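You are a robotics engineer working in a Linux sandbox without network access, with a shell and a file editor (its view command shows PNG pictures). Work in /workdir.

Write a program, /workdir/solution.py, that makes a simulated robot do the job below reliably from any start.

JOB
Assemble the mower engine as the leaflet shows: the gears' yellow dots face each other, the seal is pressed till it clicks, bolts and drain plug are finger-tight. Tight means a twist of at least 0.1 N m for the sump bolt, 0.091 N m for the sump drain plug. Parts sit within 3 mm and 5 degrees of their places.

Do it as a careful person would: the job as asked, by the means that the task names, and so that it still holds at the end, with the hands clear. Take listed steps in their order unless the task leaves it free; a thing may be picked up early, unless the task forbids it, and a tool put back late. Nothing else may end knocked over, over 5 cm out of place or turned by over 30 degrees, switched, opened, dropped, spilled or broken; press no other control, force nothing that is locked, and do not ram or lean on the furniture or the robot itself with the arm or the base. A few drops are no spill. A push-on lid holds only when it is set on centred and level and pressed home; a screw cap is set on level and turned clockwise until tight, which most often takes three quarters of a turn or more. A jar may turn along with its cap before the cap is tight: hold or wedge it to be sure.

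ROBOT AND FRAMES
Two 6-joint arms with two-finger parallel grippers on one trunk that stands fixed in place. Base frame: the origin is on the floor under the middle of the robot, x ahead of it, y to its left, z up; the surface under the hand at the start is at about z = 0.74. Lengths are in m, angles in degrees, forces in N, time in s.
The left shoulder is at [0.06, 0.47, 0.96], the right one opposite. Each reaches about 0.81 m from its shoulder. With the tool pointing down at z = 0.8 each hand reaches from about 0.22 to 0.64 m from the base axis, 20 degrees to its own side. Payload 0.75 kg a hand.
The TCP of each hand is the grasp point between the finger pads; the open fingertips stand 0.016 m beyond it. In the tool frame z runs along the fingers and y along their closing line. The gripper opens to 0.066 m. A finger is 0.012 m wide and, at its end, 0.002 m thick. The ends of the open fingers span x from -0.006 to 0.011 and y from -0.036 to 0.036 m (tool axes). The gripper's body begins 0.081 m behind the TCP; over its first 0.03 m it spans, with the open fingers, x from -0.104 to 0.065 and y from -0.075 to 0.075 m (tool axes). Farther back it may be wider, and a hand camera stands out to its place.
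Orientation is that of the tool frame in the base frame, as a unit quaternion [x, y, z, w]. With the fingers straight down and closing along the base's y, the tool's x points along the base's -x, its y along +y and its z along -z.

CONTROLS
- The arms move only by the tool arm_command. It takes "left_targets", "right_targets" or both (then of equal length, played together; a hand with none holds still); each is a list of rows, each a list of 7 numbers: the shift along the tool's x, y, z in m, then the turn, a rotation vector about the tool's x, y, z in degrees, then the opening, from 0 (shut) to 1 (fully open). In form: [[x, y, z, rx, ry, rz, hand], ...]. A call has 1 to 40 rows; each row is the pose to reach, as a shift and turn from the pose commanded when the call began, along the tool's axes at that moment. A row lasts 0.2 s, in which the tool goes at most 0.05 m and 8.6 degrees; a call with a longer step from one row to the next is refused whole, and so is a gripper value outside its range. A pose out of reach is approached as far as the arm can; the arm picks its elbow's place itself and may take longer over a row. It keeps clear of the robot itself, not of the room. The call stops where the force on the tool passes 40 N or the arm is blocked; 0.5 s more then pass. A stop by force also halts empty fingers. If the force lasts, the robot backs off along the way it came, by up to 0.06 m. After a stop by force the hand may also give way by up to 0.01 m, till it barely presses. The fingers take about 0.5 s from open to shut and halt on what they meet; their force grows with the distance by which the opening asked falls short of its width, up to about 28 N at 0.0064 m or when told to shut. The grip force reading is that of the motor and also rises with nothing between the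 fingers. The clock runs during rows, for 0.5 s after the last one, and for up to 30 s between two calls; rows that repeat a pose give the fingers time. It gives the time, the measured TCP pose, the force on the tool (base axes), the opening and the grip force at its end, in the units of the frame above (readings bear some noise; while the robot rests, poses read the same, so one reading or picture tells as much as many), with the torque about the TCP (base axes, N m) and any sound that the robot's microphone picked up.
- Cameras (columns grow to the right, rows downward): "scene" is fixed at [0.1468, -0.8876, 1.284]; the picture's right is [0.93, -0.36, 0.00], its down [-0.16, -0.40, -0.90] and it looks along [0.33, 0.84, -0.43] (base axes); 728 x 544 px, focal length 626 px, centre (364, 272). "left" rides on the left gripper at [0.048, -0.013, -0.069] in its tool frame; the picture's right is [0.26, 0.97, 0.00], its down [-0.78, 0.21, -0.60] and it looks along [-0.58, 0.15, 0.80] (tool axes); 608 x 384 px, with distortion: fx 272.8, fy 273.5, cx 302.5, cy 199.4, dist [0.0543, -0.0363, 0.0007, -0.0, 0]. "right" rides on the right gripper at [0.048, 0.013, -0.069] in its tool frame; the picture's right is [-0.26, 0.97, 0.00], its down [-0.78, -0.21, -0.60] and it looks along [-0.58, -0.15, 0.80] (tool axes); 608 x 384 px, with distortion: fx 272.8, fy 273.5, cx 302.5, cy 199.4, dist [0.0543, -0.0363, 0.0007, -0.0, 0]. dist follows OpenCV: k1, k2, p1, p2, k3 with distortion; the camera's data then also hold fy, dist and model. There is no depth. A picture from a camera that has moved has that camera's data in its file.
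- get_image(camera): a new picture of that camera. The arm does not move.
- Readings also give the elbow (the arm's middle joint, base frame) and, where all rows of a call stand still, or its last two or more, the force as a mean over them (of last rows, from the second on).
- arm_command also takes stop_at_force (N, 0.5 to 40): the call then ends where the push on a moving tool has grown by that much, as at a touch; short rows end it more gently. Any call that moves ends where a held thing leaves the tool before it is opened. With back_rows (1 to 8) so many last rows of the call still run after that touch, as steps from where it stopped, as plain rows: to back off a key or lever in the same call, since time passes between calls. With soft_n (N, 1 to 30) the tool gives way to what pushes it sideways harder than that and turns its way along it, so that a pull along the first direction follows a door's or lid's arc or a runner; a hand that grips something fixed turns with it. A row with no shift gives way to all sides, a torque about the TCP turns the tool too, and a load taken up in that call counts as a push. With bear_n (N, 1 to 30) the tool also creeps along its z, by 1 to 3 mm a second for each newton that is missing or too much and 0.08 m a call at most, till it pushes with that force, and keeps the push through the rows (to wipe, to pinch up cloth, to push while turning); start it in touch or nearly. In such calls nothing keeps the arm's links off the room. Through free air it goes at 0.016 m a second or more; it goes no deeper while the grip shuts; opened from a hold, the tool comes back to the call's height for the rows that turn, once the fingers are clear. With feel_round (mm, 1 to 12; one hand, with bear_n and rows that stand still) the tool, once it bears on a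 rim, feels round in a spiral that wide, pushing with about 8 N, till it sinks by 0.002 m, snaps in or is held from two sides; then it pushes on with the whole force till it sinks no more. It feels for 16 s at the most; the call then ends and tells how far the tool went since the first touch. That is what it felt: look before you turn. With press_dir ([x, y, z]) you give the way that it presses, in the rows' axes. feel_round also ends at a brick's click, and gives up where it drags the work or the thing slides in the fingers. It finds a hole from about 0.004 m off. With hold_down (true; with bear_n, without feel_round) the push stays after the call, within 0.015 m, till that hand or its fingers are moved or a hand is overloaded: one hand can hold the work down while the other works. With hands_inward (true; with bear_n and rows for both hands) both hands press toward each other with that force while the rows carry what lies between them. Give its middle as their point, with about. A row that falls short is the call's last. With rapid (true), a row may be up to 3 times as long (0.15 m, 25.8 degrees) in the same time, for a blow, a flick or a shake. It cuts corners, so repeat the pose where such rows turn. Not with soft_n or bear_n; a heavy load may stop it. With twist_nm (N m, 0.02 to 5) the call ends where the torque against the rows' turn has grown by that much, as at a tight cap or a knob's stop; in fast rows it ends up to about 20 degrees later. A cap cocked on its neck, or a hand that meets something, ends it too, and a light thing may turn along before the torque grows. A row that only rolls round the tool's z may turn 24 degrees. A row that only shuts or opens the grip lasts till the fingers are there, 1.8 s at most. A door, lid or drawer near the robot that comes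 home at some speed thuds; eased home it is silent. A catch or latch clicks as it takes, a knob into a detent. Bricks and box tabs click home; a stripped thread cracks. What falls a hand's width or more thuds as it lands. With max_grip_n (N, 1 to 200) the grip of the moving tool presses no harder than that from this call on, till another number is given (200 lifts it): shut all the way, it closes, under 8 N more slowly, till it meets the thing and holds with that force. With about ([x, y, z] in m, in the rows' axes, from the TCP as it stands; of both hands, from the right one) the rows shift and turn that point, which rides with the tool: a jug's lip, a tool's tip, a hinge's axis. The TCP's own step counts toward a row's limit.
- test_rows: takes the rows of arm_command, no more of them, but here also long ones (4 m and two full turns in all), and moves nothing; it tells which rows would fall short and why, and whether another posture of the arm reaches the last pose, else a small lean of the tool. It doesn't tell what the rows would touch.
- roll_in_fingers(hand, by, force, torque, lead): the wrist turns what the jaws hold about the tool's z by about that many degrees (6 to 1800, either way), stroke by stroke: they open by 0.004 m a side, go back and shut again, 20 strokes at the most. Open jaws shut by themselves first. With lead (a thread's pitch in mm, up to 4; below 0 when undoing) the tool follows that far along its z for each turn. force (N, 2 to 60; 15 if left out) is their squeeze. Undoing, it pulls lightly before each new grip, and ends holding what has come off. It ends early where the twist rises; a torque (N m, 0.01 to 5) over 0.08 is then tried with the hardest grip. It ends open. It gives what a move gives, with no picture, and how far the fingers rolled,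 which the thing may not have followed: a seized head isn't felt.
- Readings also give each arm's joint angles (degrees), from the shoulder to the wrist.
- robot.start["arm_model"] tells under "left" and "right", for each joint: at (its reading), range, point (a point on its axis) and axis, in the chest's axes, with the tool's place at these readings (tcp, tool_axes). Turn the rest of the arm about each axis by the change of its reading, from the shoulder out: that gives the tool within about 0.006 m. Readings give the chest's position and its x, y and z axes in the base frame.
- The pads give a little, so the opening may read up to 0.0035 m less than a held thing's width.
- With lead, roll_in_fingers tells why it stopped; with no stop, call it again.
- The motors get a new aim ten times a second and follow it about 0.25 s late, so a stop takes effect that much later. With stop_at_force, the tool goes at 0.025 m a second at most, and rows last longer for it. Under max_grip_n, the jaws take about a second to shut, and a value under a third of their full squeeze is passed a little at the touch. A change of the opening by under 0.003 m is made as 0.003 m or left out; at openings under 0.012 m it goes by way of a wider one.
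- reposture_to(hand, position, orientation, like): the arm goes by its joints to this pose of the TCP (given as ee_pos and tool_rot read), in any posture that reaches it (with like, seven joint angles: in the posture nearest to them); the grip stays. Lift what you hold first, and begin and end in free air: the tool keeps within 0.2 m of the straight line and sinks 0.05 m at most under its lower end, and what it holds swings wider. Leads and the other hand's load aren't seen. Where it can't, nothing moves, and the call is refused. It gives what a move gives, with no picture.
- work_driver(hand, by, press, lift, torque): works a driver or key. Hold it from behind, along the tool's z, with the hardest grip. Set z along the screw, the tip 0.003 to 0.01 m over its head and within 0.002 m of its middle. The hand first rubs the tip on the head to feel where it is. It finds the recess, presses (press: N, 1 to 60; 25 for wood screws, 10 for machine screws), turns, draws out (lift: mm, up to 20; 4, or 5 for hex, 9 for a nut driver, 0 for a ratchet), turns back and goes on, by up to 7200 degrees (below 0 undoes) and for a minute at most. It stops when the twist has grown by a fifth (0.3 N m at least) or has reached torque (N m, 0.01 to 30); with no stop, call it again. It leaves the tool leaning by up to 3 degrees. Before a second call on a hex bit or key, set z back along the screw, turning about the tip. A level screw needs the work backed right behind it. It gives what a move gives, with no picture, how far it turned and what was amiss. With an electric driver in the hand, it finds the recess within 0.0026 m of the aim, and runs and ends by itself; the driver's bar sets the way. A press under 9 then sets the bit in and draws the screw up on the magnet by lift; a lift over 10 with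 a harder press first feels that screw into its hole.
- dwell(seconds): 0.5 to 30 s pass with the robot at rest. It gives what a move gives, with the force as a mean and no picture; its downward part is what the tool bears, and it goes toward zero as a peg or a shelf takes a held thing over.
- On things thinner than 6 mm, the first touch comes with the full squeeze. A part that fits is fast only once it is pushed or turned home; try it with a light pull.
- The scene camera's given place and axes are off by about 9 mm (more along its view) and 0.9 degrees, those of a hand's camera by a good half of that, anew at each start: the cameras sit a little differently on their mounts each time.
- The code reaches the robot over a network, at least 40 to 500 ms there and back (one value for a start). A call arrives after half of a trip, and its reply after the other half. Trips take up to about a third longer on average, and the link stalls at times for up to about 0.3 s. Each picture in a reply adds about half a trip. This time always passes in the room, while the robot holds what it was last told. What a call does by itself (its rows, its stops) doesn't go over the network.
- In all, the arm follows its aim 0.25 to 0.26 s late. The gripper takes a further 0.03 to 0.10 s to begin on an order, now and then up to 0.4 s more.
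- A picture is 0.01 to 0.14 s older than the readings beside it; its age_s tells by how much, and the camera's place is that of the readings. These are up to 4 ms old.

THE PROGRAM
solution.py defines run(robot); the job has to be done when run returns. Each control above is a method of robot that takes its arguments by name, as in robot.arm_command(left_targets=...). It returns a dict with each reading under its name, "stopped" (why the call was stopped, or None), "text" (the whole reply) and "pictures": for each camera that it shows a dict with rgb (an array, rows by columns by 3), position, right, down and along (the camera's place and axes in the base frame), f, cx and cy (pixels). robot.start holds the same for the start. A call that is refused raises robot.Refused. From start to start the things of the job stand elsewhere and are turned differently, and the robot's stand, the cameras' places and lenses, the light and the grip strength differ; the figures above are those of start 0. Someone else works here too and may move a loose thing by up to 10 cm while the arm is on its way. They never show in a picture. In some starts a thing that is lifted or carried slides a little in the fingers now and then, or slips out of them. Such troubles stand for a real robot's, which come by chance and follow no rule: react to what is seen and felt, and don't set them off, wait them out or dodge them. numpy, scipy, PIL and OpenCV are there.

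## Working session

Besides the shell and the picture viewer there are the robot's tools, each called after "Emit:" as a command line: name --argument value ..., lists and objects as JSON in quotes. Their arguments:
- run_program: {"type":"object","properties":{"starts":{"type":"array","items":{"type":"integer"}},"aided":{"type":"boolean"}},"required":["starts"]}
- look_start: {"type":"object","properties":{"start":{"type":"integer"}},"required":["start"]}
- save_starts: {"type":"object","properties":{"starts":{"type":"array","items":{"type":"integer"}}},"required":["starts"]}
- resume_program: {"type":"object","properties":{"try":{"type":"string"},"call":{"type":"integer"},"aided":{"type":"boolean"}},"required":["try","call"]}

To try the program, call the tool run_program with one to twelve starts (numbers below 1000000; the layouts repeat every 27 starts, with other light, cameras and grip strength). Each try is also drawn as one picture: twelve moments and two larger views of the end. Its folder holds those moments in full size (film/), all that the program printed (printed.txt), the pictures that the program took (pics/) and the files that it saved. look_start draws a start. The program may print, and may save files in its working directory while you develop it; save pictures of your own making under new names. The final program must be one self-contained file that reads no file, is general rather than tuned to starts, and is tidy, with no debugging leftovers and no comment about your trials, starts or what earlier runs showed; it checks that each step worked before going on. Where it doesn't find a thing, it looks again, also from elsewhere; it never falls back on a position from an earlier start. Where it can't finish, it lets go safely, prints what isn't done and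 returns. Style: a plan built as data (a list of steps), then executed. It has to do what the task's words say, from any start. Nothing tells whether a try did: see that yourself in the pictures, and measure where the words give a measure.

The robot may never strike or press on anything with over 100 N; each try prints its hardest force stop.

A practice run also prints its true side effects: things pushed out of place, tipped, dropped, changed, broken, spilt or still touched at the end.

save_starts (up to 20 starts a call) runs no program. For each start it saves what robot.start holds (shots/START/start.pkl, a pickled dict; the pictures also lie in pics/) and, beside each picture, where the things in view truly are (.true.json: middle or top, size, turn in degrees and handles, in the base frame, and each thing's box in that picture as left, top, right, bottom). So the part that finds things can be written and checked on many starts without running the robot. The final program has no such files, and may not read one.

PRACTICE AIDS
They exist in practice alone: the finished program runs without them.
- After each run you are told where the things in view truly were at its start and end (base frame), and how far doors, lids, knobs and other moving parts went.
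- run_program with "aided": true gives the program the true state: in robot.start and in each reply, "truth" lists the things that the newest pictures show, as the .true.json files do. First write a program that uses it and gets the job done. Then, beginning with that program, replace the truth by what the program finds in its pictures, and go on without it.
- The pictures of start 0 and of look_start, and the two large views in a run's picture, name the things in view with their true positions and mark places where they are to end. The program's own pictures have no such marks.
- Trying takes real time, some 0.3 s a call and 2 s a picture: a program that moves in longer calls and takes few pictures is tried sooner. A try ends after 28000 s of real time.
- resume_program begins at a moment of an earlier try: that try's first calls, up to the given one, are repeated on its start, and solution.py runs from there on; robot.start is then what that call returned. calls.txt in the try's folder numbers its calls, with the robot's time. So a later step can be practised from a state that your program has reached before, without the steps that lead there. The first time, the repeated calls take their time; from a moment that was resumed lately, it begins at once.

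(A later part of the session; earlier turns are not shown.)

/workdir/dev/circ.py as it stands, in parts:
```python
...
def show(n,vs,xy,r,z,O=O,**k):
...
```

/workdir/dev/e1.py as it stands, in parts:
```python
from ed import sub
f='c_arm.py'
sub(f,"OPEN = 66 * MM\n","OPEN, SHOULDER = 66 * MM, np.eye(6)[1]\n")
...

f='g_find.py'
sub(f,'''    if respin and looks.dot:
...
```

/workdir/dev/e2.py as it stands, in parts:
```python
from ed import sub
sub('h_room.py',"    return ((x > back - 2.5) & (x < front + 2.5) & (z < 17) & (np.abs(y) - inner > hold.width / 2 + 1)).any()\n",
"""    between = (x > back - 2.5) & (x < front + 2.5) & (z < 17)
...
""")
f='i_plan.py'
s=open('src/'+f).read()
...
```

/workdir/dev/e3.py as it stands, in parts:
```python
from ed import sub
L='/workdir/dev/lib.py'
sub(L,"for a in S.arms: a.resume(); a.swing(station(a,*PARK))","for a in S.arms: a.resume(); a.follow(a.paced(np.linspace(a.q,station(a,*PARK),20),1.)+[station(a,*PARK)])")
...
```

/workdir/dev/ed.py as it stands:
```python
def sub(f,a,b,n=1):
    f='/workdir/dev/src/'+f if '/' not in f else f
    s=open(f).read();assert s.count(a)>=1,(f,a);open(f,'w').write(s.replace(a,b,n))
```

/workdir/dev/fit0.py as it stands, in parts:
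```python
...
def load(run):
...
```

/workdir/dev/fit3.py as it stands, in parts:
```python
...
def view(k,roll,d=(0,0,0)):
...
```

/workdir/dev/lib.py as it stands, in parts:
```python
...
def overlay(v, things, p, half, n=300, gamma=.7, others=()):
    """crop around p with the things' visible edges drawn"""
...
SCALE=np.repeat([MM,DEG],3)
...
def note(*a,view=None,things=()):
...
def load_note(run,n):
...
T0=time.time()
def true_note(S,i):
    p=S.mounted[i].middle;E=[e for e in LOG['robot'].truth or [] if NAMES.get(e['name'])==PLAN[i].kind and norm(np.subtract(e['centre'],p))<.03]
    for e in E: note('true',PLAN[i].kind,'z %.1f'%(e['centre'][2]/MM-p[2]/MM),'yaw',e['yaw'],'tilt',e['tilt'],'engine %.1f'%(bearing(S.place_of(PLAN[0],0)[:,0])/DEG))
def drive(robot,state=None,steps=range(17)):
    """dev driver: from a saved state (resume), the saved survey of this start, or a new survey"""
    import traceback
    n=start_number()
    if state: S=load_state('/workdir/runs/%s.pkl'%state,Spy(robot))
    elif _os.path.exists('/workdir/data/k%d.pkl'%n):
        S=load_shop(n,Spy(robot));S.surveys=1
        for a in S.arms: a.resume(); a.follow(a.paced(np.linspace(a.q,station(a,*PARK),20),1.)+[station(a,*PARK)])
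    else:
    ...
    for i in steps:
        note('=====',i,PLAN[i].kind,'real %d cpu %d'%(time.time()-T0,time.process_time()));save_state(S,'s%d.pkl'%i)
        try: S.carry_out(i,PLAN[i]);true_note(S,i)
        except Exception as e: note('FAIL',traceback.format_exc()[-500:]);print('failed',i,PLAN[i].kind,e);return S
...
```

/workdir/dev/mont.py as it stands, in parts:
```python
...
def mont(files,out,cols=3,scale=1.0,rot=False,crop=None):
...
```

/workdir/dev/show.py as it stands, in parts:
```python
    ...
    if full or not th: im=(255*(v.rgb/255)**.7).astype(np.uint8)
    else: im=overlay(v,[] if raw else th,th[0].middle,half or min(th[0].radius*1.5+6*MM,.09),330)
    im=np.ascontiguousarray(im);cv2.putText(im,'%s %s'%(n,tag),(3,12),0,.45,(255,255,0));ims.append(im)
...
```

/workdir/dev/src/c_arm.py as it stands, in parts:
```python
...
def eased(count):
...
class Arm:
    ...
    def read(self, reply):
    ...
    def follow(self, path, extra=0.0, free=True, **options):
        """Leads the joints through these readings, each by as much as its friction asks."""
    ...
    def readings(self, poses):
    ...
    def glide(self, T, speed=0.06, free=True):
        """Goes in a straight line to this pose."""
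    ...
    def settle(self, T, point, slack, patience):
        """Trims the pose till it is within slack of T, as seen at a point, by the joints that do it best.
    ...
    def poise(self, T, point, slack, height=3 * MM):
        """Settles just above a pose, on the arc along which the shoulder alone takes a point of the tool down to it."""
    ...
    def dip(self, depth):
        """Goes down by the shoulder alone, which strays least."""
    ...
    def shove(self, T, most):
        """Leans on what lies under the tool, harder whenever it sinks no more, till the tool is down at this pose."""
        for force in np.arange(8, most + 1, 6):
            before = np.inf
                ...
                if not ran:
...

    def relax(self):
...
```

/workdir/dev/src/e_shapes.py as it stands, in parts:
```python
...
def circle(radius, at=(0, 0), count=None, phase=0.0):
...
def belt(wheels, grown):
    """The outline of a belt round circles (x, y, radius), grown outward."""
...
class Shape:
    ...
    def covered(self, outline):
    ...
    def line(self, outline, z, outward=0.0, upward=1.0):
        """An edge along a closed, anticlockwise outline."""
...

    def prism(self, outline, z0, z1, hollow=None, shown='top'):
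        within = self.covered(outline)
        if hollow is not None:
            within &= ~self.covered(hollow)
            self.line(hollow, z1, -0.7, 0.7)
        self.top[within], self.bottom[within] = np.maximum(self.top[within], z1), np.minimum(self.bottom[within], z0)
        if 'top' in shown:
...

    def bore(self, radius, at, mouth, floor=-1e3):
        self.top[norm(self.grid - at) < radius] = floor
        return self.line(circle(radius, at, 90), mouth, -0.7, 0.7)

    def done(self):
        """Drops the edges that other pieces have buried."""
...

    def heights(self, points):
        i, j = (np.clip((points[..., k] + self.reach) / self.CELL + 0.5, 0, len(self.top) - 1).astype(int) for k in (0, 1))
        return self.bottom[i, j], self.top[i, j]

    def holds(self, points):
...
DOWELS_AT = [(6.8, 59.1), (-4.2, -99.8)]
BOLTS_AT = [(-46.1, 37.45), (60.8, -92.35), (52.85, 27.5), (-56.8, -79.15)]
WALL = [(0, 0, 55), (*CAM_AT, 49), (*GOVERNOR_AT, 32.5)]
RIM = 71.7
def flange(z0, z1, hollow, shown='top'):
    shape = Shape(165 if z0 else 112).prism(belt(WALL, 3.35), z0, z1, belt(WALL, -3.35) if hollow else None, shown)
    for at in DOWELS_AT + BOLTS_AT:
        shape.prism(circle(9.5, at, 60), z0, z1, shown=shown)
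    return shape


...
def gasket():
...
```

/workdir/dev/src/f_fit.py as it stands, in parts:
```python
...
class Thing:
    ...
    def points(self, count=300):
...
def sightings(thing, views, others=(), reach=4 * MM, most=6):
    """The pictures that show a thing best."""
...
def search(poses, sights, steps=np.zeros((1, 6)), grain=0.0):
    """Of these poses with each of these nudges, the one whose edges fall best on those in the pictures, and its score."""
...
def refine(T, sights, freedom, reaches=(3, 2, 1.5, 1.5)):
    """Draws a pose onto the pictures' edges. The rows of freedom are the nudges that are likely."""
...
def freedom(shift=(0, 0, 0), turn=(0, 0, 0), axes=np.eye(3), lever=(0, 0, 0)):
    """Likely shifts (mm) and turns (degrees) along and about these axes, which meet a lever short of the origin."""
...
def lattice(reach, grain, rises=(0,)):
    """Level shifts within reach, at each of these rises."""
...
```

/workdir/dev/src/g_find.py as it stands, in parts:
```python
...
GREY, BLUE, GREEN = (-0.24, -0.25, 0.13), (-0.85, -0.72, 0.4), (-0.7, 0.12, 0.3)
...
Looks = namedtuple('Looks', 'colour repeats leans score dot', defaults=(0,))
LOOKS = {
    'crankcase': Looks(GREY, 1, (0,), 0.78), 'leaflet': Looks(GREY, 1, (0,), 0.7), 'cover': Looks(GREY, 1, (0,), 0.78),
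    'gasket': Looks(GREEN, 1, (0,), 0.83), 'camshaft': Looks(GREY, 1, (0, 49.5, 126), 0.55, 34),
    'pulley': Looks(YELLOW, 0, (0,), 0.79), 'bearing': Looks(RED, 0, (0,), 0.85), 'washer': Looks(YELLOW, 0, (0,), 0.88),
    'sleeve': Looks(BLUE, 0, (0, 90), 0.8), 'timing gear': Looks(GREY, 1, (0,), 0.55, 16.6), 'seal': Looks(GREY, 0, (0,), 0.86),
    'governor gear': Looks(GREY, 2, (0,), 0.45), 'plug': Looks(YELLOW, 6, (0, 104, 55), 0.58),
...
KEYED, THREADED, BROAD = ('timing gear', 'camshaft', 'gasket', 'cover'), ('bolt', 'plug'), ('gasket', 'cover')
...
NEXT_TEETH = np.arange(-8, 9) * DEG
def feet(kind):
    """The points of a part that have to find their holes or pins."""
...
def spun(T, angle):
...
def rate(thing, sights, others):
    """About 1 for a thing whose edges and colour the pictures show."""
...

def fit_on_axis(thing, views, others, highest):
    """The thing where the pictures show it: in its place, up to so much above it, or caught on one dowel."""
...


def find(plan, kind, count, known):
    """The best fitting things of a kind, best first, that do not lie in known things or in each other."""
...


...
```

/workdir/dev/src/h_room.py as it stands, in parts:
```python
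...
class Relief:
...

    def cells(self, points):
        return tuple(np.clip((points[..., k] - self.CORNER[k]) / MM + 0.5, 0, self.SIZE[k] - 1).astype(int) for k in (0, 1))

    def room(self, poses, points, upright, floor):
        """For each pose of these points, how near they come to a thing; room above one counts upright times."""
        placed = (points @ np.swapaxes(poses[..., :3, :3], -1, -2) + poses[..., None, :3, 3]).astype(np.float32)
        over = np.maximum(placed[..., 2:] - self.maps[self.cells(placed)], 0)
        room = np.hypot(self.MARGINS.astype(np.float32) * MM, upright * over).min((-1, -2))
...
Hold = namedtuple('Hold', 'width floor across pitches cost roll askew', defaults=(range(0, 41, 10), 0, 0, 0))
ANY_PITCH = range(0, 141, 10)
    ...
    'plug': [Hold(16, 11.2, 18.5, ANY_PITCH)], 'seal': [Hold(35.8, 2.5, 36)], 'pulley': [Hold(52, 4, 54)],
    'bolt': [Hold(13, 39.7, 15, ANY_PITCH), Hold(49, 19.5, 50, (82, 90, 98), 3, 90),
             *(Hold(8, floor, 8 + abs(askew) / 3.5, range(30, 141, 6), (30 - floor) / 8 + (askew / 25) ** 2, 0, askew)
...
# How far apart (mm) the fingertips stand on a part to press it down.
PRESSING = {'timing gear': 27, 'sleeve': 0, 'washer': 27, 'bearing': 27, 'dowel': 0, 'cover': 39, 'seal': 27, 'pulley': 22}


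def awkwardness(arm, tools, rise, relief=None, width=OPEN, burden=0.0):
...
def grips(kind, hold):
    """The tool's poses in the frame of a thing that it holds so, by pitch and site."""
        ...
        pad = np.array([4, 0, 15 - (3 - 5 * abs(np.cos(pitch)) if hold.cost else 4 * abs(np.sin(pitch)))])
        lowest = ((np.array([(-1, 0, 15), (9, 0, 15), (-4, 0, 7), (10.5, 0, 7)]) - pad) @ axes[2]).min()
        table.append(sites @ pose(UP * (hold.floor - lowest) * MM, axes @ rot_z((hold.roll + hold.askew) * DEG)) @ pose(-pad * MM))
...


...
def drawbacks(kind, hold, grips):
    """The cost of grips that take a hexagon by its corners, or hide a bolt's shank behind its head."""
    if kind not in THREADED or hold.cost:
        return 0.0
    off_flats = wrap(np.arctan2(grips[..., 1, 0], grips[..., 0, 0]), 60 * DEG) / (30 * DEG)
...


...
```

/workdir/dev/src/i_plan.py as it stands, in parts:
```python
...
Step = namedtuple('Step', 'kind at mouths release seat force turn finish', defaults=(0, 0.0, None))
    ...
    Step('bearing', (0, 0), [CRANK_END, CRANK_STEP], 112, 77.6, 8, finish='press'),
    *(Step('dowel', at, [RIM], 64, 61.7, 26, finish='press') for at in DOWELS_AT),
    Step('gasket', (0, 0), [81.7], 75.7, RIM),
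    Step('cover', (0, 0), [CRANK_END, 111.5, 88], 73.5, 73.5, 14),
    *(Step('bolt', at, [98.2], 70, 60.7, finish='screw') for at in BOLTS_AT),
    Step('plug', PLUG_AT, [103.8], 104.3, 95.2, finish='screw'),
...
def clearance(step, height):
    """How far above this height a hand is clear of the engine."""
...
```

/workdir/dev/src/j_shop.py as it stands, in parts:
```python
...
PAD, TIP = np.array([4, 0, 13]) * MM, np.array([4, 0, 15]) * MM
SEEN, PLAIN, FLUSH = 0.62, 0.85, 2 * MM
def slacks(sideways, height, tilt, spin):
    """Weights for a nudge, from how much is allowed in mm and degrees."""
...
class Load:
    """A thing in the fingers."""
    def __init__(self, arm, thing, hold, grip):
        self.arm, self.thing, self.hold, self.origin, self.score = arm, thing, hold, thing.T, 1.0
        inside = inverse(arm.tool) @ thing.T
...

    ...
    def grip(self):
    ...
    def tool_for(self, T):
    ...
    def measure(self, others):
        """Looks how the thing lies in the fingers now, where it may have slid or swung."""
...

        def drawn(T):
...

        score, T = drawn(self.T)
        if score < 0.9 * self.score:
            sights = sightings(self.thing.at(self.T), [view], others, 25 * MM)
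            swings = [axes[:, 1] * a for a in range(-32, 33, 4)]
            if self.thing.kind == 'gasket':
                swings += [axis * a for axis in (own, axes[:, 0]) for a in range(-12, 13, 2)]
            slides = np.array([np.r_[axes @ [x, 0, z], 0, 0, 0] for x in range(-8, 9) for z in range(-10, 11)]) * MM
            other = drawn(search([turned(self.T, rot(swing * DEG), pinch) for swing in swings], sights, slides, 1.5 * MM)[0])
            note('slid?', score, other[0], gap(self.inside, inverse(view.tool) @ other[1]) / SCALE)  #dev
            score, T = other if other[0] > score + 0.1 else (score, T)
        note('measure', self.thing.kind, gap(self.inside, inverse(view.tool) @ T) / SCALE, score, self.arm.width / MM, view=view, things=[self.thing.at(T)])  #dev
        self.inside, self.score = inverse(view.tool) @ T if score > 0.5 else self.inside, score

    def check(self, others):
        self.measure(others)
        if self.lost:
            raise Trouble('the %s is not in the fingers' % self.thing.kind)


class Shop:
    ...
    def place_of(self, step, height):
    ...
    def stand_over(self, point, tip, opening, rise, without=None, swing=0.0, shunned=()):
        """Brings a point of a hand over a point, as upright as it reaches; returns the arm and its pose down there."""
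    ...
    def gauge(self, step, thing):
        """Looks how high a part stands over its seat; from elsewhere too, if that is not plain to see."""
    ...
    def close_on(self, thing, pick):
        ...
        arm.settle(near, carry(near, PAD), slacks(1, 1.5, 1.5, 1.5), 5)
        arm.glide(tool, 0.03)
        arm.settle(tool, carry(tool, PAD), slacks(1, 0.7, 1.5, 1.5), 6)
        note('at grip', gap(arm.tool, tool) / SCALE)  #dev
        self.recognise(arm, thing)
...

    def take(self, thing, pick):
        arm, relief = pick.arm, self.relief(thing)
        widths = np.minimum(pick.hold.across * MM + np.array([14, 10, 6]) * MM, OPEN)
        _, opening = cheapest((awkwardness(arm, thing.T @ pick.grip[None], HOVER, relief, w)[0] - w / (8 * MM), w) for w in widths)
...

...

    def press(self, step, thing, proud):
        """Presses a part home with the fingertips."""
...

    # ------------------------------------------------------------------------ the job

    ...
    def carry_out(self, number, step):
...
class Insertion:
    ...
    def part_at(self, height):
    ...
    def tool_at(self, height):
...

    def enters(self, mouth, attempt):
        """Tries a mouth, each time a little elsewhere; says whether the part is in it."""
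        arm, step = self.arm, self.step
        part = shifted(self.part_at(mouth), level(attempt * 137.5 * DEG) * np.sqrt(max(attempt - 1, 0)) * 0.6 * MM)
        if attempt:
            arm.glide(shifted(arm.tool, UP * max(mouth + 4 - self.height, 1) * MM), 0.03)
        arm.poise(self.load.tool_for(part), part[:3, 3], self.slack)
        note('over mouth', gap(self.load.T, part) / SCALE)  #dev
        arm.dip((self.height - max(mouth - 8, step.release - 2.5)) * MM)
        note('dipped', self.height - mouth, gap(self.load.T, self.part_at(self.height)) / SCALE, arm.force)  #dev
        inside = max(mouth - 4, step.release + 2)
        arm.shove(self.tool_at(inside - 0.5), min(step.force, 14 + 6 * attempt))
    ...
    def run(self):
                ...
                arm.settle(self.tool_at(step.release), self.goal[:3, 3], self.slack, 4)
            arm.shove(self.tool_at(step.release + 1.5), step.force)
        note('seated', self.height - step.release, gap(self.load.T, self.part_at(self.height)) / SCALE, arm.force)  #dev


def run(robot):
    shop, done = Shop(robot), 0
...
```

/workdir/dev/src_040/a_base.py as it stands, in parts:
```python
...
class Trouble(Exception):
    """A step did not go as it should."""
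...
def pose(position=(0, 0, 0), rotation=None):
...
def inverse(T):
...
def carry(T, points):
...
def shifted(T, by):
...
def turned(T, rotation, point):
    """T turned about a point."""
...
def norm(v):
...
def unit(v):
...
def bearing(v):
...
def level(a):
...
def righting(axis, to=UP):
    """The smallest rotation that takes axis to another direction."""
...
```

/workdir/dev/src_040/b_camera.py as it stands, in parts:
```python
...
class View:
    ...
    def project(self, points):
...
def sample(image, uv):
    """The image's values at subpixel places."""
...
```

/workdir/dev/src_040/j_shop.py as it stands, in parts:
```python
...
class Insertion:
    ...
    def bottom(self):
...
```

View /workdir/v/a.png

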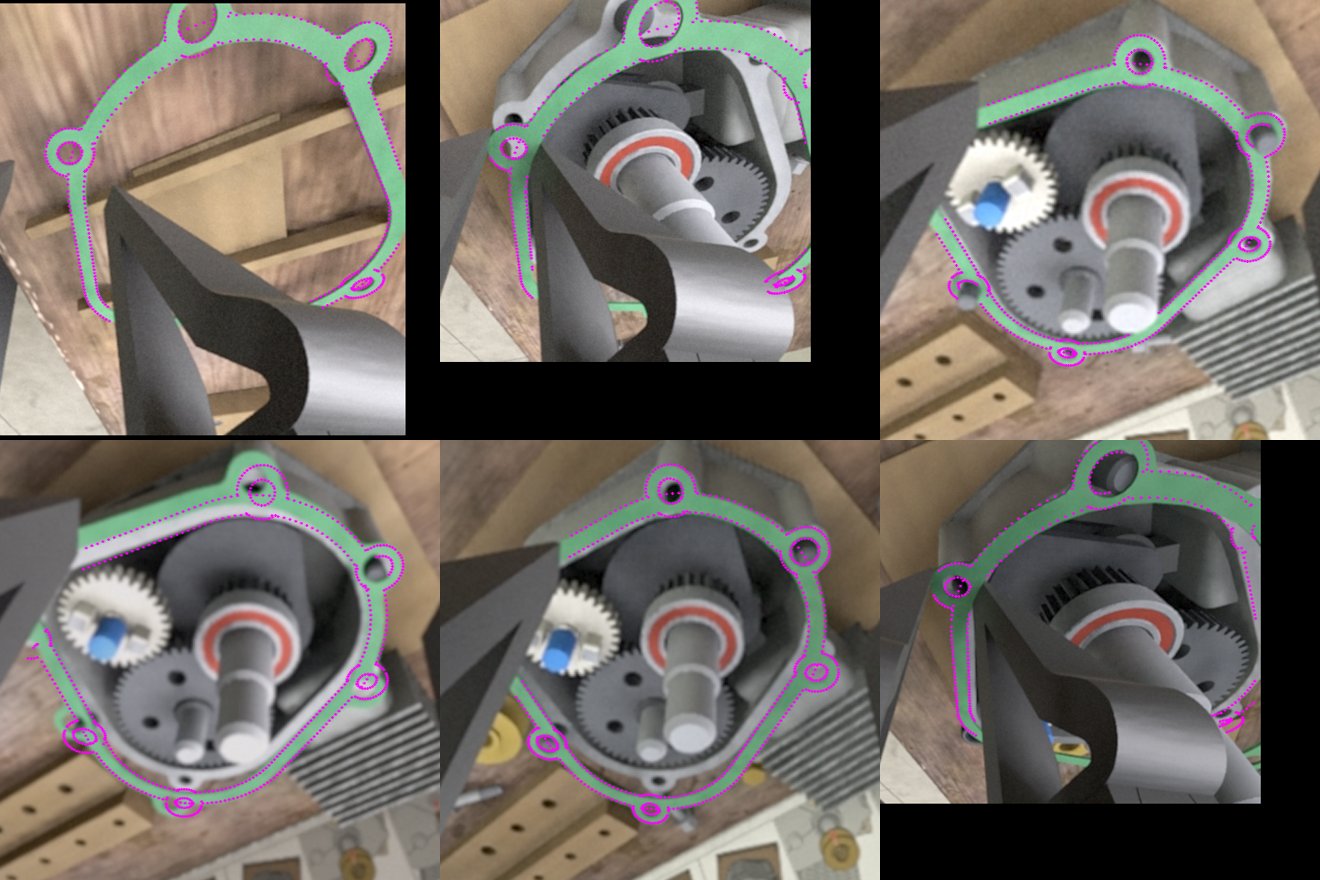

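```bash
cd /workdir/dev; export OMP_NUM_THREADS=1; python - <<'E'
from ed import sub
sub('e_shapes.py',"""        self.top[norm(self.grid - at) < radius] = floor
""","""        self.top[norm(self.grid - at) < radius] = floor
        self.edges = self.edges[norm(self.edges[:, :2] - at) > radius + 0.3]
""")
E
cat > t_gas2.py <<'E'
from lib import *
ims=[]
for run,n in (('041_start3',70),('041_start3',78),('041_start4',55),('041_start4',62)):
    v,th,tag=load_note(run,n);D=pickle.load(open('/workdir/runs/%s/s8.pkl'%run,'rb'));O=[Thing(k,T) for k,T,m in D['things'] if k!='gasket']
    eng=[t for t in O if t.kind=='crankcase'][0];seat=eng.T@pose([0,0,RIM*MM]);t=th[0];T0=t.T
    if tag=='gauge': t.T=shifted(seat,UP*.004)
    S=sightings(t,[v],O,20*MM)
    t.T=refine(t.T,S,freedom((5,5,5),(4,4,3),lever=t.T[:3,3]-t.middle),(12,8,5,3,2,1.5,1.5))
    S=sightings(t,[v],O);sc=rate(t,S,O)
    print(run,n,tag,'%.2f'%sc,np.round(t.parts,2),gap(T0,t.T)/SCALE,(carry(inverse(seat)@t.T,feet('gasket'))-feet('gasket')).ravel()/MM)
    # rectified crops round each eye
    for at in DOWELS_AT+BOLTS_AT:
        g=np.stack(np.meshgrid(np.arange(-14,14,.125),np.arange(14,-14,-.125)),-1)+at
        P=carry(t.T,np.dstack([g,np.full(g.shape[:2],1.8)])*MM);im=sample(v.rgb,v.project(P));im=np.ascontiguousarray(im)
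        for e in t.shape.edges: cv2.circle(im,(int((e[0]-at[0]+14)*8),int((14-e[1]+at[1])*8)),1,(255,0,255),-1)
        ims.append(im)
mont(ims,'/workdir/v/a.png',6)
E
python t_gas2.py
```

```text
041_start3 70 recognise 1.03 [0.86 0.89] [ 0.01 -0.1   0.1  -0.09  0.07 -0.08] [-75.58 291.74 -58.05 -59.66 291.44 -58.17]
041_start3 78 gauge 1.00 [0.83 0.93] [-0.23 -0.39  0.2   0.12 -0.21 -0.04] [-0.27 -1.33 -0.27 -1.01 -1.28 -0.53]
041_start4 55 recognise 1.02 [0.85 0.83] [-0.08  0.08  0.67  0.33  0.14 -0.09] [-43.33 279.99 -57.94 -67.48 283.53 -58.12]
041_start4 62 gauge 1.01 [0.84 0.89] [-3.19  0.66 12.81 -1.05 -8.73  0.27] [-2.92  0.31  9.86 -3.02  0.32 11.35]
```

View /workdir/v/a.png

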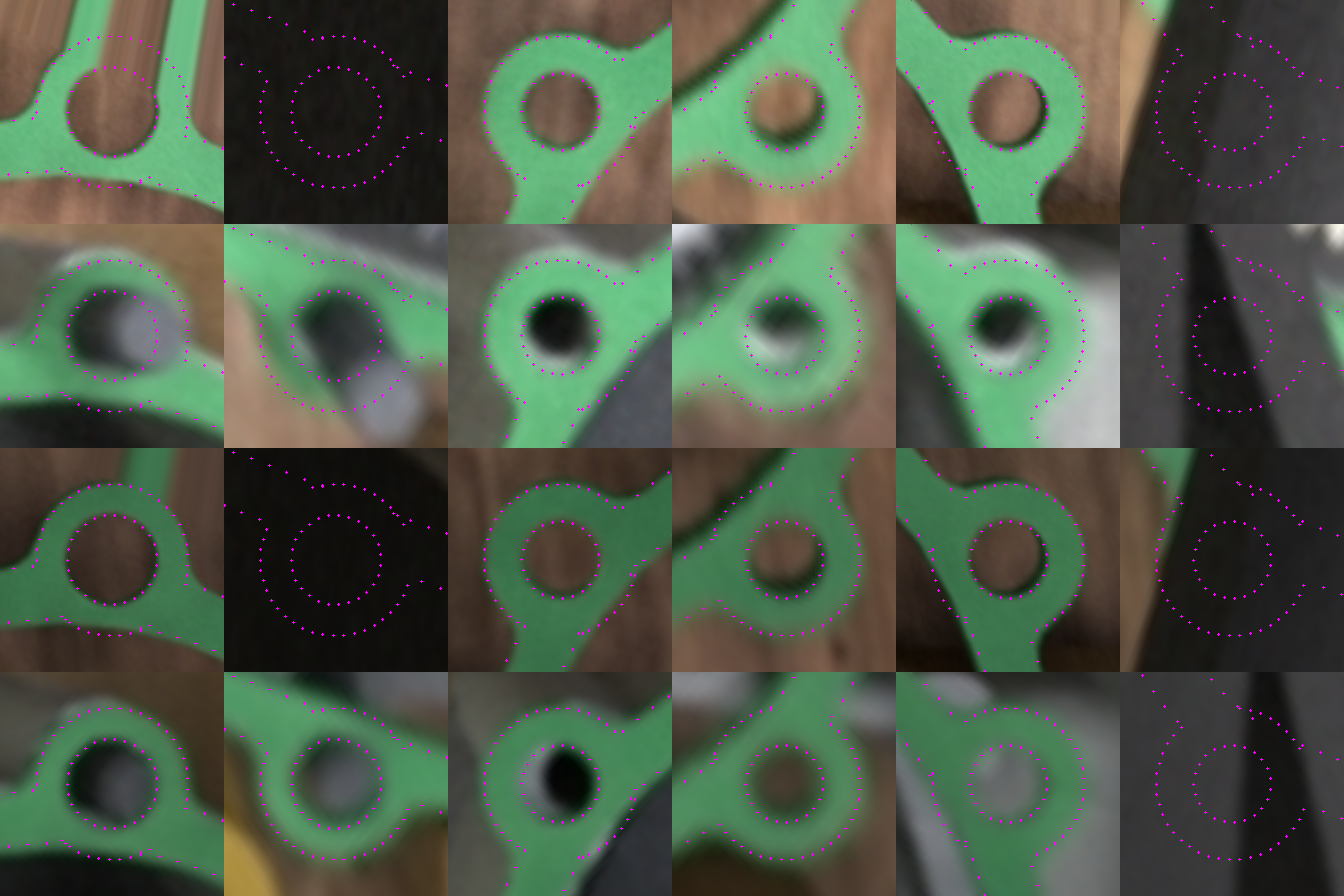

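```bash
cd /workdir/dev; export OMP_NUM_THREADS=1; python - <<'E'
from ed import sub
# shapes: cut
sub('e_shapes.py',"""    def prism(self, outline, z0, z1, hollow=None, shown='top'):
        within = self.covered(outline)
        if hollow is not None:
            within &= ~self.covered(hollow)
            self.line(hollow, z1, -0.7, 0.7)
""","""    def prism(self, outline, z0, z1, shown='top'):
        within = self.covered(outline)
""")
sub('e_shapes.py',"""    def bore(self, radius, at, mouth, floor=-1e3):
        self.top[norm(self.grid - at) < radius] = floor
        self.edges = self.edges[norm(self.edges[:, :2] - at) > radius + 0.3]
        return self.line(circle(radius, at, 90), mouth, -0.7, 0.7)
""","""    def cut(self, outline, mouth, floor=-1e3):
        within = self.covered(outline)
        self.top[within], self.edges = floor, self.edges[~within[self.cells(self.edges)]]
        return self.line(outline, mouth, -0.7, 0.7)

    def bore(self, radius, at, mouth, floor=-1e3):
        return self.cut(circle(radius, at, 90), mouth, floor)
""")
sub('e_shapes.py',"""    def heights(self, points):
        i, j = (np.clip((points[..., k] + self.reach) / self.CELL + 0.5, 0, len(self.top) - 1).astype(int) for k in (0, 1))
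        return self.bottom[i, j], self.top[i, j]
""","""    def cells(self, points):
        return tuple(np.clip((points[..., k] + self.reach) / self.CELL + 0.5, 0, len(self.top) - 1).astype(int) for k in (0, 1))

    def heights(self, points):
        cells = self.cells(points)
        return self.bottom[cells], self.top[cells]
""")
sub('e_shapes.py',"""z0, z1, belt(WALL, -3.35) if hollow else None, shown)
    for at in DOWELS_AT + BOLTS_AT:
        shape.prism(circle(9.5, at, 60), z0, z1, shown=shown)
    return shape
""","""z0, z1, shown)
    for at in DOWELS_AT + BOLTS_AT:
        shape.prism(circle(9.5, at, 60), z0, z1, shown)
    return shape.cut(belt(WALL, -3.35), z1) if hollow else shape
""")
# fit_on_axis
s=open('src/g_find.py').read()
a=s.index('def fit_on_axis');b=s.index('def find(plan')
s=s[:a]+'''def perches(gasket):
    """The poses of the gasket on its seat, and with either eye or both on top of a dowel."""
    yield gasket.T
    first, second = carry(gasket.T, feet(gasket.kind))
    for (one, other), roll in itertools.product(np.array([(11, 0), (0, 11), (11, 11)]) * MM, np.arange(-8, 9, 4) * DEG):
        along = unit(second - first + UP * (other - one))
        yield shifted(turned(gasket.T, rot(along * roll) @ righting(unit(second - first), along), first), UP * one)


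def fit_on_axis(thing, views, others, highest):
    """The thing where the pictures show it: in its place, or up to so much above it."""
    if thing.kind == 'gasket':
        poses, turns = perches(thing), np.arange(-3, 4) * DEG
        steps, grain, likely = lattice(6 * MM, 1.5 * MM), 2 * MM, freedom((3, 3, 3), (3, 3, 2))
    else:
        poses = [shifted(thing.T, UP * rise) for rise in np.arange(0, highest + 3 * MM, 6 * MM)]
        turns = NEXT_TEETH if thing.kind in KEYED else np.arange(0, 60 if thing.kind in THREADED else 1, 10) * DEG
        steps, grain = lattice(0.5 * MM, 0.5 * MM, np.arange(-3, 4) * MM), MM
        likely = freedom((0.4, 0.4, 2), (0.2, 0.2, 2 * bool(LOOKS[thing.kind].repeats)))
    fits = []
    for T in poses:
        seen = thing.at(T)
        sights = sightings(seen, views, others, 12 * MM)
        seen.T = refine(search([spun(T, turn) for turn in turns], sights, steps, grain)[0], sights, likely)
        seen.score = rate(seen, sightings(seen, views, others), others) - 0.04 * bool(fits)
        fits.append(seen)
    return max(fits, key=lambda seen: seen.score)


'''+s[b:]
open('src/g_find.py','w').write(s)
sub('g_find.py',"Looks(GREEN, 1, (0,), 0.83)","Looks(GREEN, 1, (0,), 0.85)")
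sub('h_room.py',"Hold(13, 39.7, 15, ANY_PITCH)","Hold(13, 40.3, 15, ANY_PITCH)")
sub('h_room.py',"""        lowest = (""","""        if hold.floor < 0:
            # Only the lower corner of a slanting fingertip gets at the edge of a thin thing.
            pad = pad - [3.5 * np.sign(np.round(axes[2, 0], 3)), 0, 0]
        lowest = (""")
sub('h_room.py','''    """The cost of grips that take a hexagon by its corners, or hide a bolt's shank behind its head."""
    if kind not in THREADED or hold.cost:
''','''    """The cost of grips that slant on a thin thing, take the gasket elsewhere than at a dowel's eye,
    take a hexagon by its corners, or hide a bolt's shank behind its head."""
    if hold.floor < 0:
        elsewhere = norm(grips[..., None, :2, 3] - feet(kind)[:, :2]).min(-1) > 20 * MM
        return 12 * (1 + grips[..., 2, 2]) + 2.0 * elsewhere
    if kind not in THREADED or hold.cost:
''')
sub('i_plan.py',"[RIM], 64, 61.7, 26","[RIM], 64, 62.7, 26")
sub('i_plan.py',"Step('gasket', (0, 0), [81.7], 75.7, RIM)","Step('gasket', (0, 0), [82.7], 81.5, RIM)")
sub('i_plan.py',"[98.2], 70, 60.7","[98.2], 70, 60.3")
E
cat > t_gas3.py <<'E'
from lib import *
ims=[]
for run,n in (('041_start3',78),('041_start6',82),('041_start6',83),('041_start4',62),('041_start4',63),('041_start6',84)):
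    v,th,tag=load_note(run,n);D=pickle.load(open('/workdir/runs/%s/s8.pkl'%run,'rb'));O=[Thing(k,T) for k,T,m in D['things'] if k!='gasket']
    eng=[t for t in O if t.kind=='crankcase'][0];seat=eng.T@pose([0,0,RIM*MM]);t0=time.time()
    t=fit_on_axis(Thing('gasket',seat),[v],O,.02)
    print(run,n,tag,'%.2f %.1fs'%(t.score,time.time()-t0),gap(seat,t.T)/SCALE,(carry(inverse(seat)@t.T,feet('gasket'))-feet('gasket')).ravel()/MM)
    ims.append(overlay(v,[t],t.middle,.1,330,others=O))
mont(ims,'/workdir/v/a.png',3)
E
python t_gas3.py; grep -n "hollow\|shown=" src/e_shapes.py | grep prism | cut -c1-150 | head -20
```

```text
041_start3 78 gauge 0.99 0.5s [-0.49 -1.35 -0.53  0.05 -0.17 -0.28] [-0.22 -1.38 -0.46 -0.99 -1.32 -0.63]
041_start6 82 gauge 0.98 0.5s [-5.65  2.4  10.27 -0.53 -8.93 -1.19] [-4.44  2.31 10.78 -7.71  2.57 10.54]
041_start6 83 gauge 0.97 0.5s [-5.28  3.34  9.4  -0.21 -9.29 -1.29] [-3.98  3.23 10.29 -7.48  3.51  9.07]
041_start4 62 gauge 0.96 0.5s [-3.02  0.28 10.08 -0.94 -8.7   0.12] [-3.13  0.33 10.02 -2.9   0.32 11.28]
041_start4 63 gauge 0.99 0.5s [-2.81  0.89  9.96 -0.59 -9.27  0.28] [-3.12  0.96 10.31 -2.36  0.91 10.54]
041_start6 84 gauge 0.93 0.6s [-5.78  2.69 10.67 -0.34 -8.94 -1.33] [-4.43  2.58 11.38 -8.07  2.87 10.59]
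76:    def prism(self, outline, z0, z1, shown='top'):
183:    shape = flange(16, RIM, True).prism(box(-93, 99, -127, 81), 0, 16, shown='').prism(belt(WALL, 0), 16, 20, shown='')
184:    shape.prism(box(57, 156, -26, 26), 20, 66, shown='').prism(box(87, 154, -44, 44), 0, 71, shown='')
185:    shape.prism(belt([(-3, 0, 38), (22, 0, 18)], 0), 20, 58, shown='')
241:    shape = Shape(length / 2 + 5).prism(box(-plate / 2, plate / 2, -span / 2, span / 2), 0, 3, shown='')
260:                         .prism(hexagon(16), 10.2, 19.8, shown='top corners foot').done(),
262:                         .prism(hexagon(13), 39.3, 49, shown='top corners').done(),
```

```bash
cd /workdir/dev; export OMP_NUM_THREADS=1; python - <<'E'
from ed import sub
# ---- shove in finer steps
sub('c_arm.py',"for force in np.arange(8, most + 1, 6):","for force in np.linspace(8, most, max(int((most - 3.5) // 4.5) + 1, 0)):")
# ---- measure
s=open('src/j_shop.py').read()
a=s.index("        score, T = drawn(self.T)\n");b=s.index("    def check(self, others):")
s=s[:a]+'''        score, T = drawn(self.T)
        if score < 0.93 * self.usual:
            sights = sightings(self.thing.at(self.T), [view], others, 25 * MM)
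            swings = [axes[:, 1] * a for a in range(-32, 33, 4)]
            if self.thing.kind == 'gasket':
                swings += [axis * a for axis in (own, axes[:, 0]) for a in range(-12, 13, 2)]
            slides = np.array([np.r_[axes @ [x, 0, z], 0, 0, 0] for x in range(-9, 10) for z in range(-10, 11)]) * MM
            guesses = [search([turned(self.T, rot(swing * DEG), pinch)], sights, slides, 1.5 * MM) for swing in swings]
            other = max((drawn(drawn(T)[1]) for T, _ in sorted(guesses, key=lambda guess: -guess[1])[:5]), key=lambda fit: fit[0])
            note('slid?', score, other[0], gap(self.inside, inverse(view.tool) @ other[1]) / SCALE) if other[0] > score + 0.03 else 0  #dev
            score, T = other if other[0] > score + 0.08 else (score, T)
        note('measure', self.thing.kind, gap(self.inside, inverse(view.tool) @ T) / SCALE, score, self.arm.width / MM, view=view, things=[self.thing.at(T), self.thing.at(self.T)])  #dev
        self.score, self.usual = score, max(score, self.usual)
        if score > 0.5:
            self.inside = inverse(view.tool) @ T

'''+s[b:]
s=s.replace("self.arm, self.thing, self.hold, self.origin, self.score = arm, thing, hold, thing.T, 1.0","self.arm, self.thing, self.hold, self.origin = arm, thing, hold, thing.T\n        self.score = self.usual = 1.2")
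# ---- close_on
s=s.replace('''        arm.glide(tool, 0.03)
        arm.settle(tool, carry(tool, PAD), slacks(1, 0.7, 1.5, 1.5), 6)
        note('at grip\'''','''        if pick.hold.floor < 0:
            # A thin thing may need the fingertips right on the bench, but they must not drag there.
            arm.poise(tool, carry(tool, PAD), slacks(0.8, 1.2, 1, 1))
            arm.dip(arm.tool[2, 3] - tool[2, 3] + 0.7 * MM)
            note('touch', gap(arm.tool, tool) / SCALE, arm.force)  #dev
            arm.relax()
        else:
            arm.glide(tool, 0.03)
            arm.settle(tool, carry(tool, PAD), slacks(1, 0.7, 1.5, 1.5), 6)
        note('at grip\'''')
s=s.replace("np.array([14, 10, 6]) * MM","np.array([12, 9, 6]) * MM")
# ---- press / coax / secure
a=s.index("    def press(self, step, thing, proud):");b=s.index("    # ------------------------------------------------------------------------ the job")
s=s[:a]+'''    def touch(self, point, proud, opening, rise, thing):
        """Sets the fingertips on a thing that is so much higher than a point; returns the arm and its pose at the point."""
        arm, tool = self.stand_over(point, TIP, opening, rise, thing)
        # Of slanting fingertips only one corner bears.
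        tool = tool @ pose([-5 * MM * np.tanh(np.arccos(min(-tool[2, 2], 1)) / (3 * DEG)), 0, 0])
        arm.settle(shifted(tool, UP * rise), point + UP * rise, slacks(1, 2, 1, 3), 4)
        arm.poise(shifted(tool, UP * proud), point + UP * proud, slacks(0.7, 1.5, 1, 3), 6 * MM)
        arm.dip(arm.tool[2, 3] - tool[2, 3] - proud + 2 * MM)
        note('touched', gap(tool, arm.tool) / SCALE, arm.force)  #dev
        return arm, tool

    def press(self, step, thing, proud):
        """Presses a part home with the fingertips."""
        top = carry(self.place_of(step, step.seat), UP * thing.shape.high[2])
        rise = max(HOVER, proud + 14 * MM, clearance(step, step.seat + thing.shape.high[2] / MM))
        arm, home = self.touch(top, max(proud, 0), PRESSING[step.kind] * MM, rise, thing)
        arm.shove(shifted(home, -UP * 3 * MM), 26 if step.finish else 14)
        note('pressed', gap(home, arm.tool) / SCALE, arm.force)  #dev
        arm.relax()
        arm.glide(shifted(home, UP * rise))

    def coax(self, step, thing, proud):
        """Slides the gasket about under a fingertip, till an eye that rests on its dowel drops over it."""
        eyes, pins = (carry(T, feet(step.kind)) for T in (thing.T, self.place_of(step, step.seat)))
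        k = max((0, 1), key=lambda k: (eyes[k, 2] > pins[k, 2] + proud / 2, -norm((eyes[k] - pins[k])[:2])))
        arm, tool = self.touch(eyes[k] + unit(eyes[1 - k] - eyes[k]) * 8.5 * MM + UP * thing.shape.high[2], 0.0, 0.0, HOVER, thing)
        way = (pins[k] - eyes[k]) * [1, 1, 0] - UP * 4 * MM
        ring = [way + level(turn) * min(0.6 + turn / 5, 2.5) * MM for turn in np.arange(0, 15, 0.6)]
        arm.follow(arm.readings([shifted(tool, by) for by in [way * t - UP * 4 * MM * (1 - t) for t in eased(8)] + ring]), free=False)
        note('coaxed', k, way / MM, gap(tool, arm.tool) / SCALE, arm.force)  #dev
        arm.glide(shifted(tool, way + UP * HOVER))

    def secure(self, step, thing):
        """Finishes a part that has been set in; says whether it is home, or has to be set in anew."""
        flush = FLUSH * (1.75 if step.kind in (*THREADED, 'gasket') else 1.25)
        proud, remedy = self.gauge(step, thing), step.finish or REMEDIES.get(step.kind)
        for count in range(5 if step.kind == 'gasket' else 2):
            if remedy and (proud > flush or (step.finish and not count)):
                getattr(self, remedy)(step, thing, proud)
                proud = self.gauge(step, thing)
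        seat = self.place_of(step, step.seat)
        spin = bearing((inverse(seat) @ thing.T)[:, 0])
        if proud < flush and (abs(spin) < 3 * DEG or step.kind not in KEYED):
            thing.T = spun(seat, spin)
            return True
        if step.finish:
            raise Trouble('the %s does not go home' % step.kind)
        return False

'''+s[b:]
# ---- insertion
s=s.replace('''    def enters(self, mouth, attempt):
        """Tries a mouth, each time a little elsewhere; says whether the part is in it."""
        arm, step = self.arm, self.step
        part = shifted(self.part_at(mouth), level(attempt * 137.5 * DEG) * np.sqrt(max(attempt - 1, 0)) * 0.6 * MM)
        if attempt:
            arm.glide(shifted(arm.tool, UP * max(mouth + 4 - self.height, 1) * MM), 0.03)
        arm.poise(self.load.tool_for(part), part[:3, 3], self.slack)
        note('over mouth', gap(self.load.T, part) / SCALE)  #dev
        arm.dip((self.height - max(mouth - 8, step.release - 2.5)) * MM)
        note('dipped', self.height - mouth, gap(self.load.T, self.part_at(self.height)) / SCALE, arm.force)  #dev
''','''    def lower(self, mouth, aside):
        """Aims at a mouth, or so much beside it, and dips the part in."""
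        part = shifted(self.part_at(mouth), aside)
        self.arm.poise(self.load.tool_for(part), carry(part, self.feet.mean(0)), self.slack)
        note('over mouth', gap(self.load.T, part) / SCALE)  #dev
        self.arm.dip((self.height - max(mouth - 8, self.step.release - 2.5)) * MM)
        note('dipped', self.height - mouth, gap(self.load.T, self.part_at(self.height)) / SCALE, self.arm.force)  #dev

    def enters(self, mouth, attempt):
        """Tries a mouth, each time a little elsewhere; says whether the part is in it."""
        arm, step = self.arm, self.step
        if attempt:
            arm.glide(shifted(arm.tool, UP * max(mouth + 4 - self.height, 1) * MM), 0.03)
        self.lower(mouth, level(attempt * 137.5 * DEG) * np.sqrt(max(attempt - 1, 0)) * 0.6 * MM)
''')
s=s.replace('''        arm, step = self.arm, self.step
        for mouth in step.mouths:
''','''        arm, step = self.arm, self.step
        if step.kind == 'gasket':
            # It would buckle if it were pushed or pulled on its dowels in the grip.
            arm.glide(self.tool_at(step.mouths[0] + 8))
            self.load.check(self.others)
            return self.lower(step.mouths[0], 0)
        for mouth in step.mouths:
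''')
s=s.replace('''            arm.shove(self.tool_at(step.release + 1.5), step.force)
''','''            arm.shove(self.tool_at(step.release + 1.5), step.force)
        if step.kind == 'dowel':
            # It keeps the lean that it is left with.
            arm.settle(self.tool_at(self.height), carry(self.tool_at(self.height), PAD), slacks(0.6, 3, 3, 5), 4)
''')
open('src/j_shop.py','w').write(s)
sub('h_room.py',"""'seal': 27, 'pulley': 22}
""","""'seal': 27, 'pulley': 22}
REMEDIES = {'gasket': 'coax', **dict.fromkeys(PRESSING, 'press')}
""")
# dev drive: any list of steps
sub('/workdir/dev/lib.py',"try: S.carry_out(i,PLAN[i]);true_note(S,i)","try: S.carry_out(len(S.mounted),PLAN[i]);true_note(S,i)")
sub('/workdir/dev/lib.py',"p=S.mounted[i].middle;","p=S.mounted[-1].middle;")
sub('/workdir/dev/show.py',"[] if raw else th,","[] if raw else th[:1],")
E
cat > t_meas.py <<'E'
"""replays in-hand measures of a run offline: t_meas.py RUN n n n (each from the result of the one before)"""
from lib import *
import lib
run=sys.argv[1];ns=[int(a) for a in sys.argv[2:]];ims=[]
lib.note=lambda *a,**k: print(' '.join(map(fmt,a)))
v,th,_=load_note(run,ns[0]);L=Load.__new__(Load);L.thing=th[0];L.inside=inverse(v.tool)@th[-1].T;L.score=L.usual=1.2
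for n in ns:
    v,th,_=load_note(run,n);A=v.arm;A.look=lambda:v;A.tool=v.tool;A.width=v.width;L.arm=A;t0=time.time();L.measure([]);print('  %.1fs'%(time.time()-t0))
    ims.append(overlay(v,[L.thing.at(L.T)],L.thing.at(L.T).middle,min(L.thing.radius*1.3+3*MM,.09),330))
mont(ims,'/workdir/v/a.png',4)
E
python t_meas.py 041_start3 109 110 111 112; cp ../v/a.png ../v/b.png;  python t_meas.py 041_start3 96 97 98; python t_meas.py 041_start3 102 103 104; python t_meas.py 041_start1 69 70 71; python t_meas.py 041_start1 62 63 64
```

```text
slid? 1.10 1.33 [1.8 0.5 0.4 -1.6 -0.5 -0.2]
measure bolt [1.8 0.5 0.4 -1.6 -0.5 -0.2] 1.33 11.90
  0.2s
measure bolt [-0.1 0.0 0.1 0.0 -0.6 0.0] 1.07 11.90
  0.2s
measure bolt [-0.0 -0.0 0.0 0.1 -0.2 0.0] 1.09 11.90
  0.2s
measure bolt [0.1 -0.1 -0.2 0.2 0.1 0.0] 1.03 11.90
  0.2s
slid? 1.04 1.26 [1.7 0.1 1.9 -0.2 1.1 0.1]
measure bolt [1.7 0.1 1.9 -0.2 1.1 0.1] 1.26 11.90
  0.2s
measure bolt [-0.2 -0.1 -0.0 0.0 -0.3 0.0] 1.04 11.90
  0.2s
measure bolt [0.1 0.1 -0.1 0.1 -0.2 0.0] 1.28 11.90
  0.0s
slid? 1.05 1.35 [2.0 0.1 1.2 -0.0 0.7 0.3]
measure bolt [2.0 0.1 1.2 -0.0 0.7 0.3] 1.35 11.90
  0.2s
measure bolt [-0.2 0.1 0.1 0.0 -0.4 0.0] 1.02 11.90
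  0.2s
measure bolt [-0.3 0.1 0.2 -0.2 -0.4 -0.0] 0.94 11.90
  0.2s
slid? 1.00 1.03 [-0.1 0.0 0.4 0.0 0.0 0.0]
measure dowel [-0.1 0.0 0.2 0.0 -0.0 0.0] 1.00 8.60
  0.1s
measure dowel [-0.1 -0.0 0.2 0.0 -0.3 -0.0] 1.25 8.60
  0.0s
measure dowel [-0.1 -0.0 0.2 -0.0 0.1 0.0] 1.24 8.60
  0.0s
measure dowel [0.1 -0.0 -0.2 -0.1 -0.0 -0.0] 1.27 8.40
  0.0s
slid? 1.05 1.20 [3.8 0.2 3.8 -0.1 24.2 0.1]
measure dowel [3.8 0.2 3.8 -0.1 24.2 0.1] 1.20 8.40
  0.1s
slid? 0.28 0.90 [-8.4 -0.0 -5.1 -0.3 -35.2 -0.2]
measure dowel [-8.4 -0.0 -5.1 -0.3 -35.2 -0.2] 0.90 8.60
  0.1s
```

View /workdir/v/b.png

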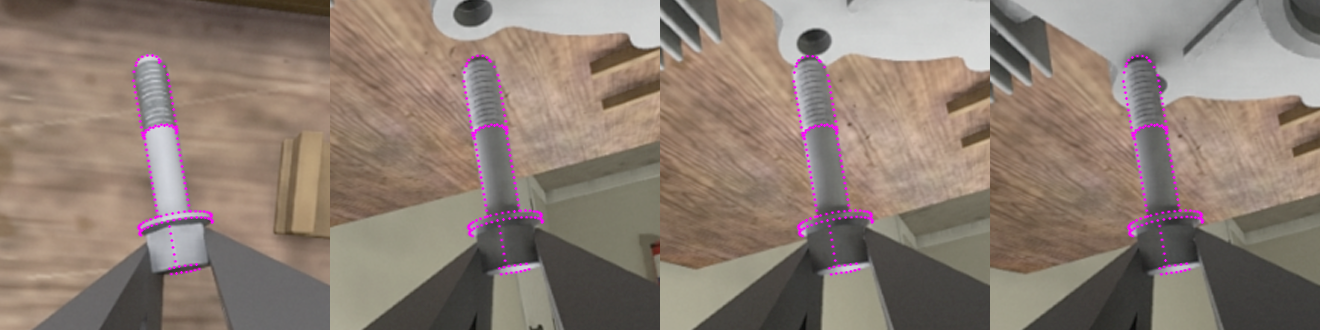

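```bash
cd /workdir; for r in runs/040_start* runs/041_start*; do grep -A1 "slid?" $r/log.txt | awk -v r=${r#runs/} '/slid\?/{a=$4;b=$5;next} /measure/{if(b>a+0.1){$1="";$2="";$3="";print r,a,b,$0}}'; done | sed 's/-0\.0\([] ]\)/0\1/g' | cut -c1-110
```

```text
040_start3 0.37 0.85    gasket [-4.2 -0.1 0.6 -0.3 -0.6 4.5] 0.85 18.00 #82
040_start3 0.57 0.97    bolt [3.3 -0.1 2.3 -0.2 2.8 -0.1] 0.97 11.90 #138
040_start4 0.37 0.91    gasket [-4.5 -0.1 -0.3 -0.1 -0.2 4.3] 0.91 17.90 #62
040_start4 0.76 1.08    bolt [0.5 -0.1 4.6 -0.4 -3.3 -0.2] 1.08 12.00 #79
040_start6 0.43 1.24    camshaft [-2.3 0.1 -0.4 -0.2 0.0 0] 1.24 13.40 #11
040_start6 1.00 1.38    governor gear [-0.1 0.0 3.5 0.1 4.1 0.2] 1.38 41.80 #28
040_start6 0.86 1.04    sleeve [-4.0 0.1 9.2 0.1 -19.5 0.1] 1.04 10.70 #40
040_start6 0.84 1.00    washer [-1.6 -0.1 0.6 0.1 -16.4 0.1] 1.00 33.80 #58
041_start1 0.47 0.88    camshaft [9.9 -0.1 1.6 0.1 10.3 -0.1] 0.88 13.40 #19
041_start1 0.78 1.23    camshaft [2.8 0.7 0.4 -0.8 2.7 1.3] 1.23 13.70 #26
041_start1 0.46 1.00    dowel [3.1 0.0 -2.7 0.0 0.4 0.0] 1.00 8.60 #69
041_start12 0.14 0.73    washer [1.9 -0.1 11.2 0 -31.0 -0.2] 0.73 0.00 #28
041_start3 0.09 0.22    washer [-9.6 0 -1.1 0.0 -33.0 0.0] 0.22 0.00 #33
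041_start3 0.39 0.78    gasket [-4.1 -0.1 0.6 0.4 -0.5 4.0] 0.78 18.00 #72
041_start3 0.65 0.78    gasket [0.5 -0.3 0.6 0.3 6.9 0.0] 0.78 18.00 #74
041_start3 0.65 0.85    gasket [-0.3 0.0 -5.0 -4.8 1.8 0] 0.85 17.70 #75
041_start3 0.52 0.67    gasket [-0.3 -0.1 -3.5 0.4 7.2 0.5] 0.67 18.30 #76
041_start3 0.39 0.76    gasket [0.4 0.1 3.8 -2.1 0.3 -0.1] 0.76 18.00 #77
041_start3 0.80 0.92    bolt [2.1 -0.5 1.7 0.5 9.9 0.4] 0.92 11.90 #97
041_start3 0.84 0.96    bolt [1.6 -0.1 1.6 0 0.7 0.1] 0.96 11.90 #103
041_start3 0.76 0.93    bolt [-5.4 -0.6 8.9 0.8 -7.1 0.3] 0.93 11.90 #110
041_start4 0.58 1.16    camshaft [-1.2 0.4 0.2 -0.5 0.5 0.2] 1.16 13.50 #10
041_start4 0.37 0.89    gasket [-4.3 -0.1 0.1 0.7 -0.9 4.7] 0.89 17.90 #57
041_start4 0.49 0.67    gasket [0.3 0.0 0 -0.3 8.8 0] 0.67 17.70 #60
041_start4 0.59 0.70    gasket [-0.7 -0.1 3.2 0.7 3.1 0.2] 0.70 17.70 #61
041_start5 0.28 1.20    timing gear [-3.0 -0.1 -1.3 -0.1 -2.4 0.3] 1.20 37.30 #3
041_start5 0.86 1.44    governor gear [-1.3 0.0 -0.7 0.1 0.1 -0.2] 1.44 41.60 #20
041_start6 0.74 1.18    timing gear [-0.7 -0.1 5.0 0 -0.7 0.2] 1.18 37.20 #4
041_start6 0.48 0.93    gasket [-5.1 0.2 0.3 0.1 -0.6 3.4] 0.93 17.80 #76
041_start6 0.33 0.67    gasket [-5.8 -1.6 12.2 2.8 -1.1 1.9] 0.67 16.60 #79
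041_start6 0.36 0.54    gasket [-0.2 -0.6 -1.2 -0.8 0.4 2.6] 0.54 16.60 #80
```

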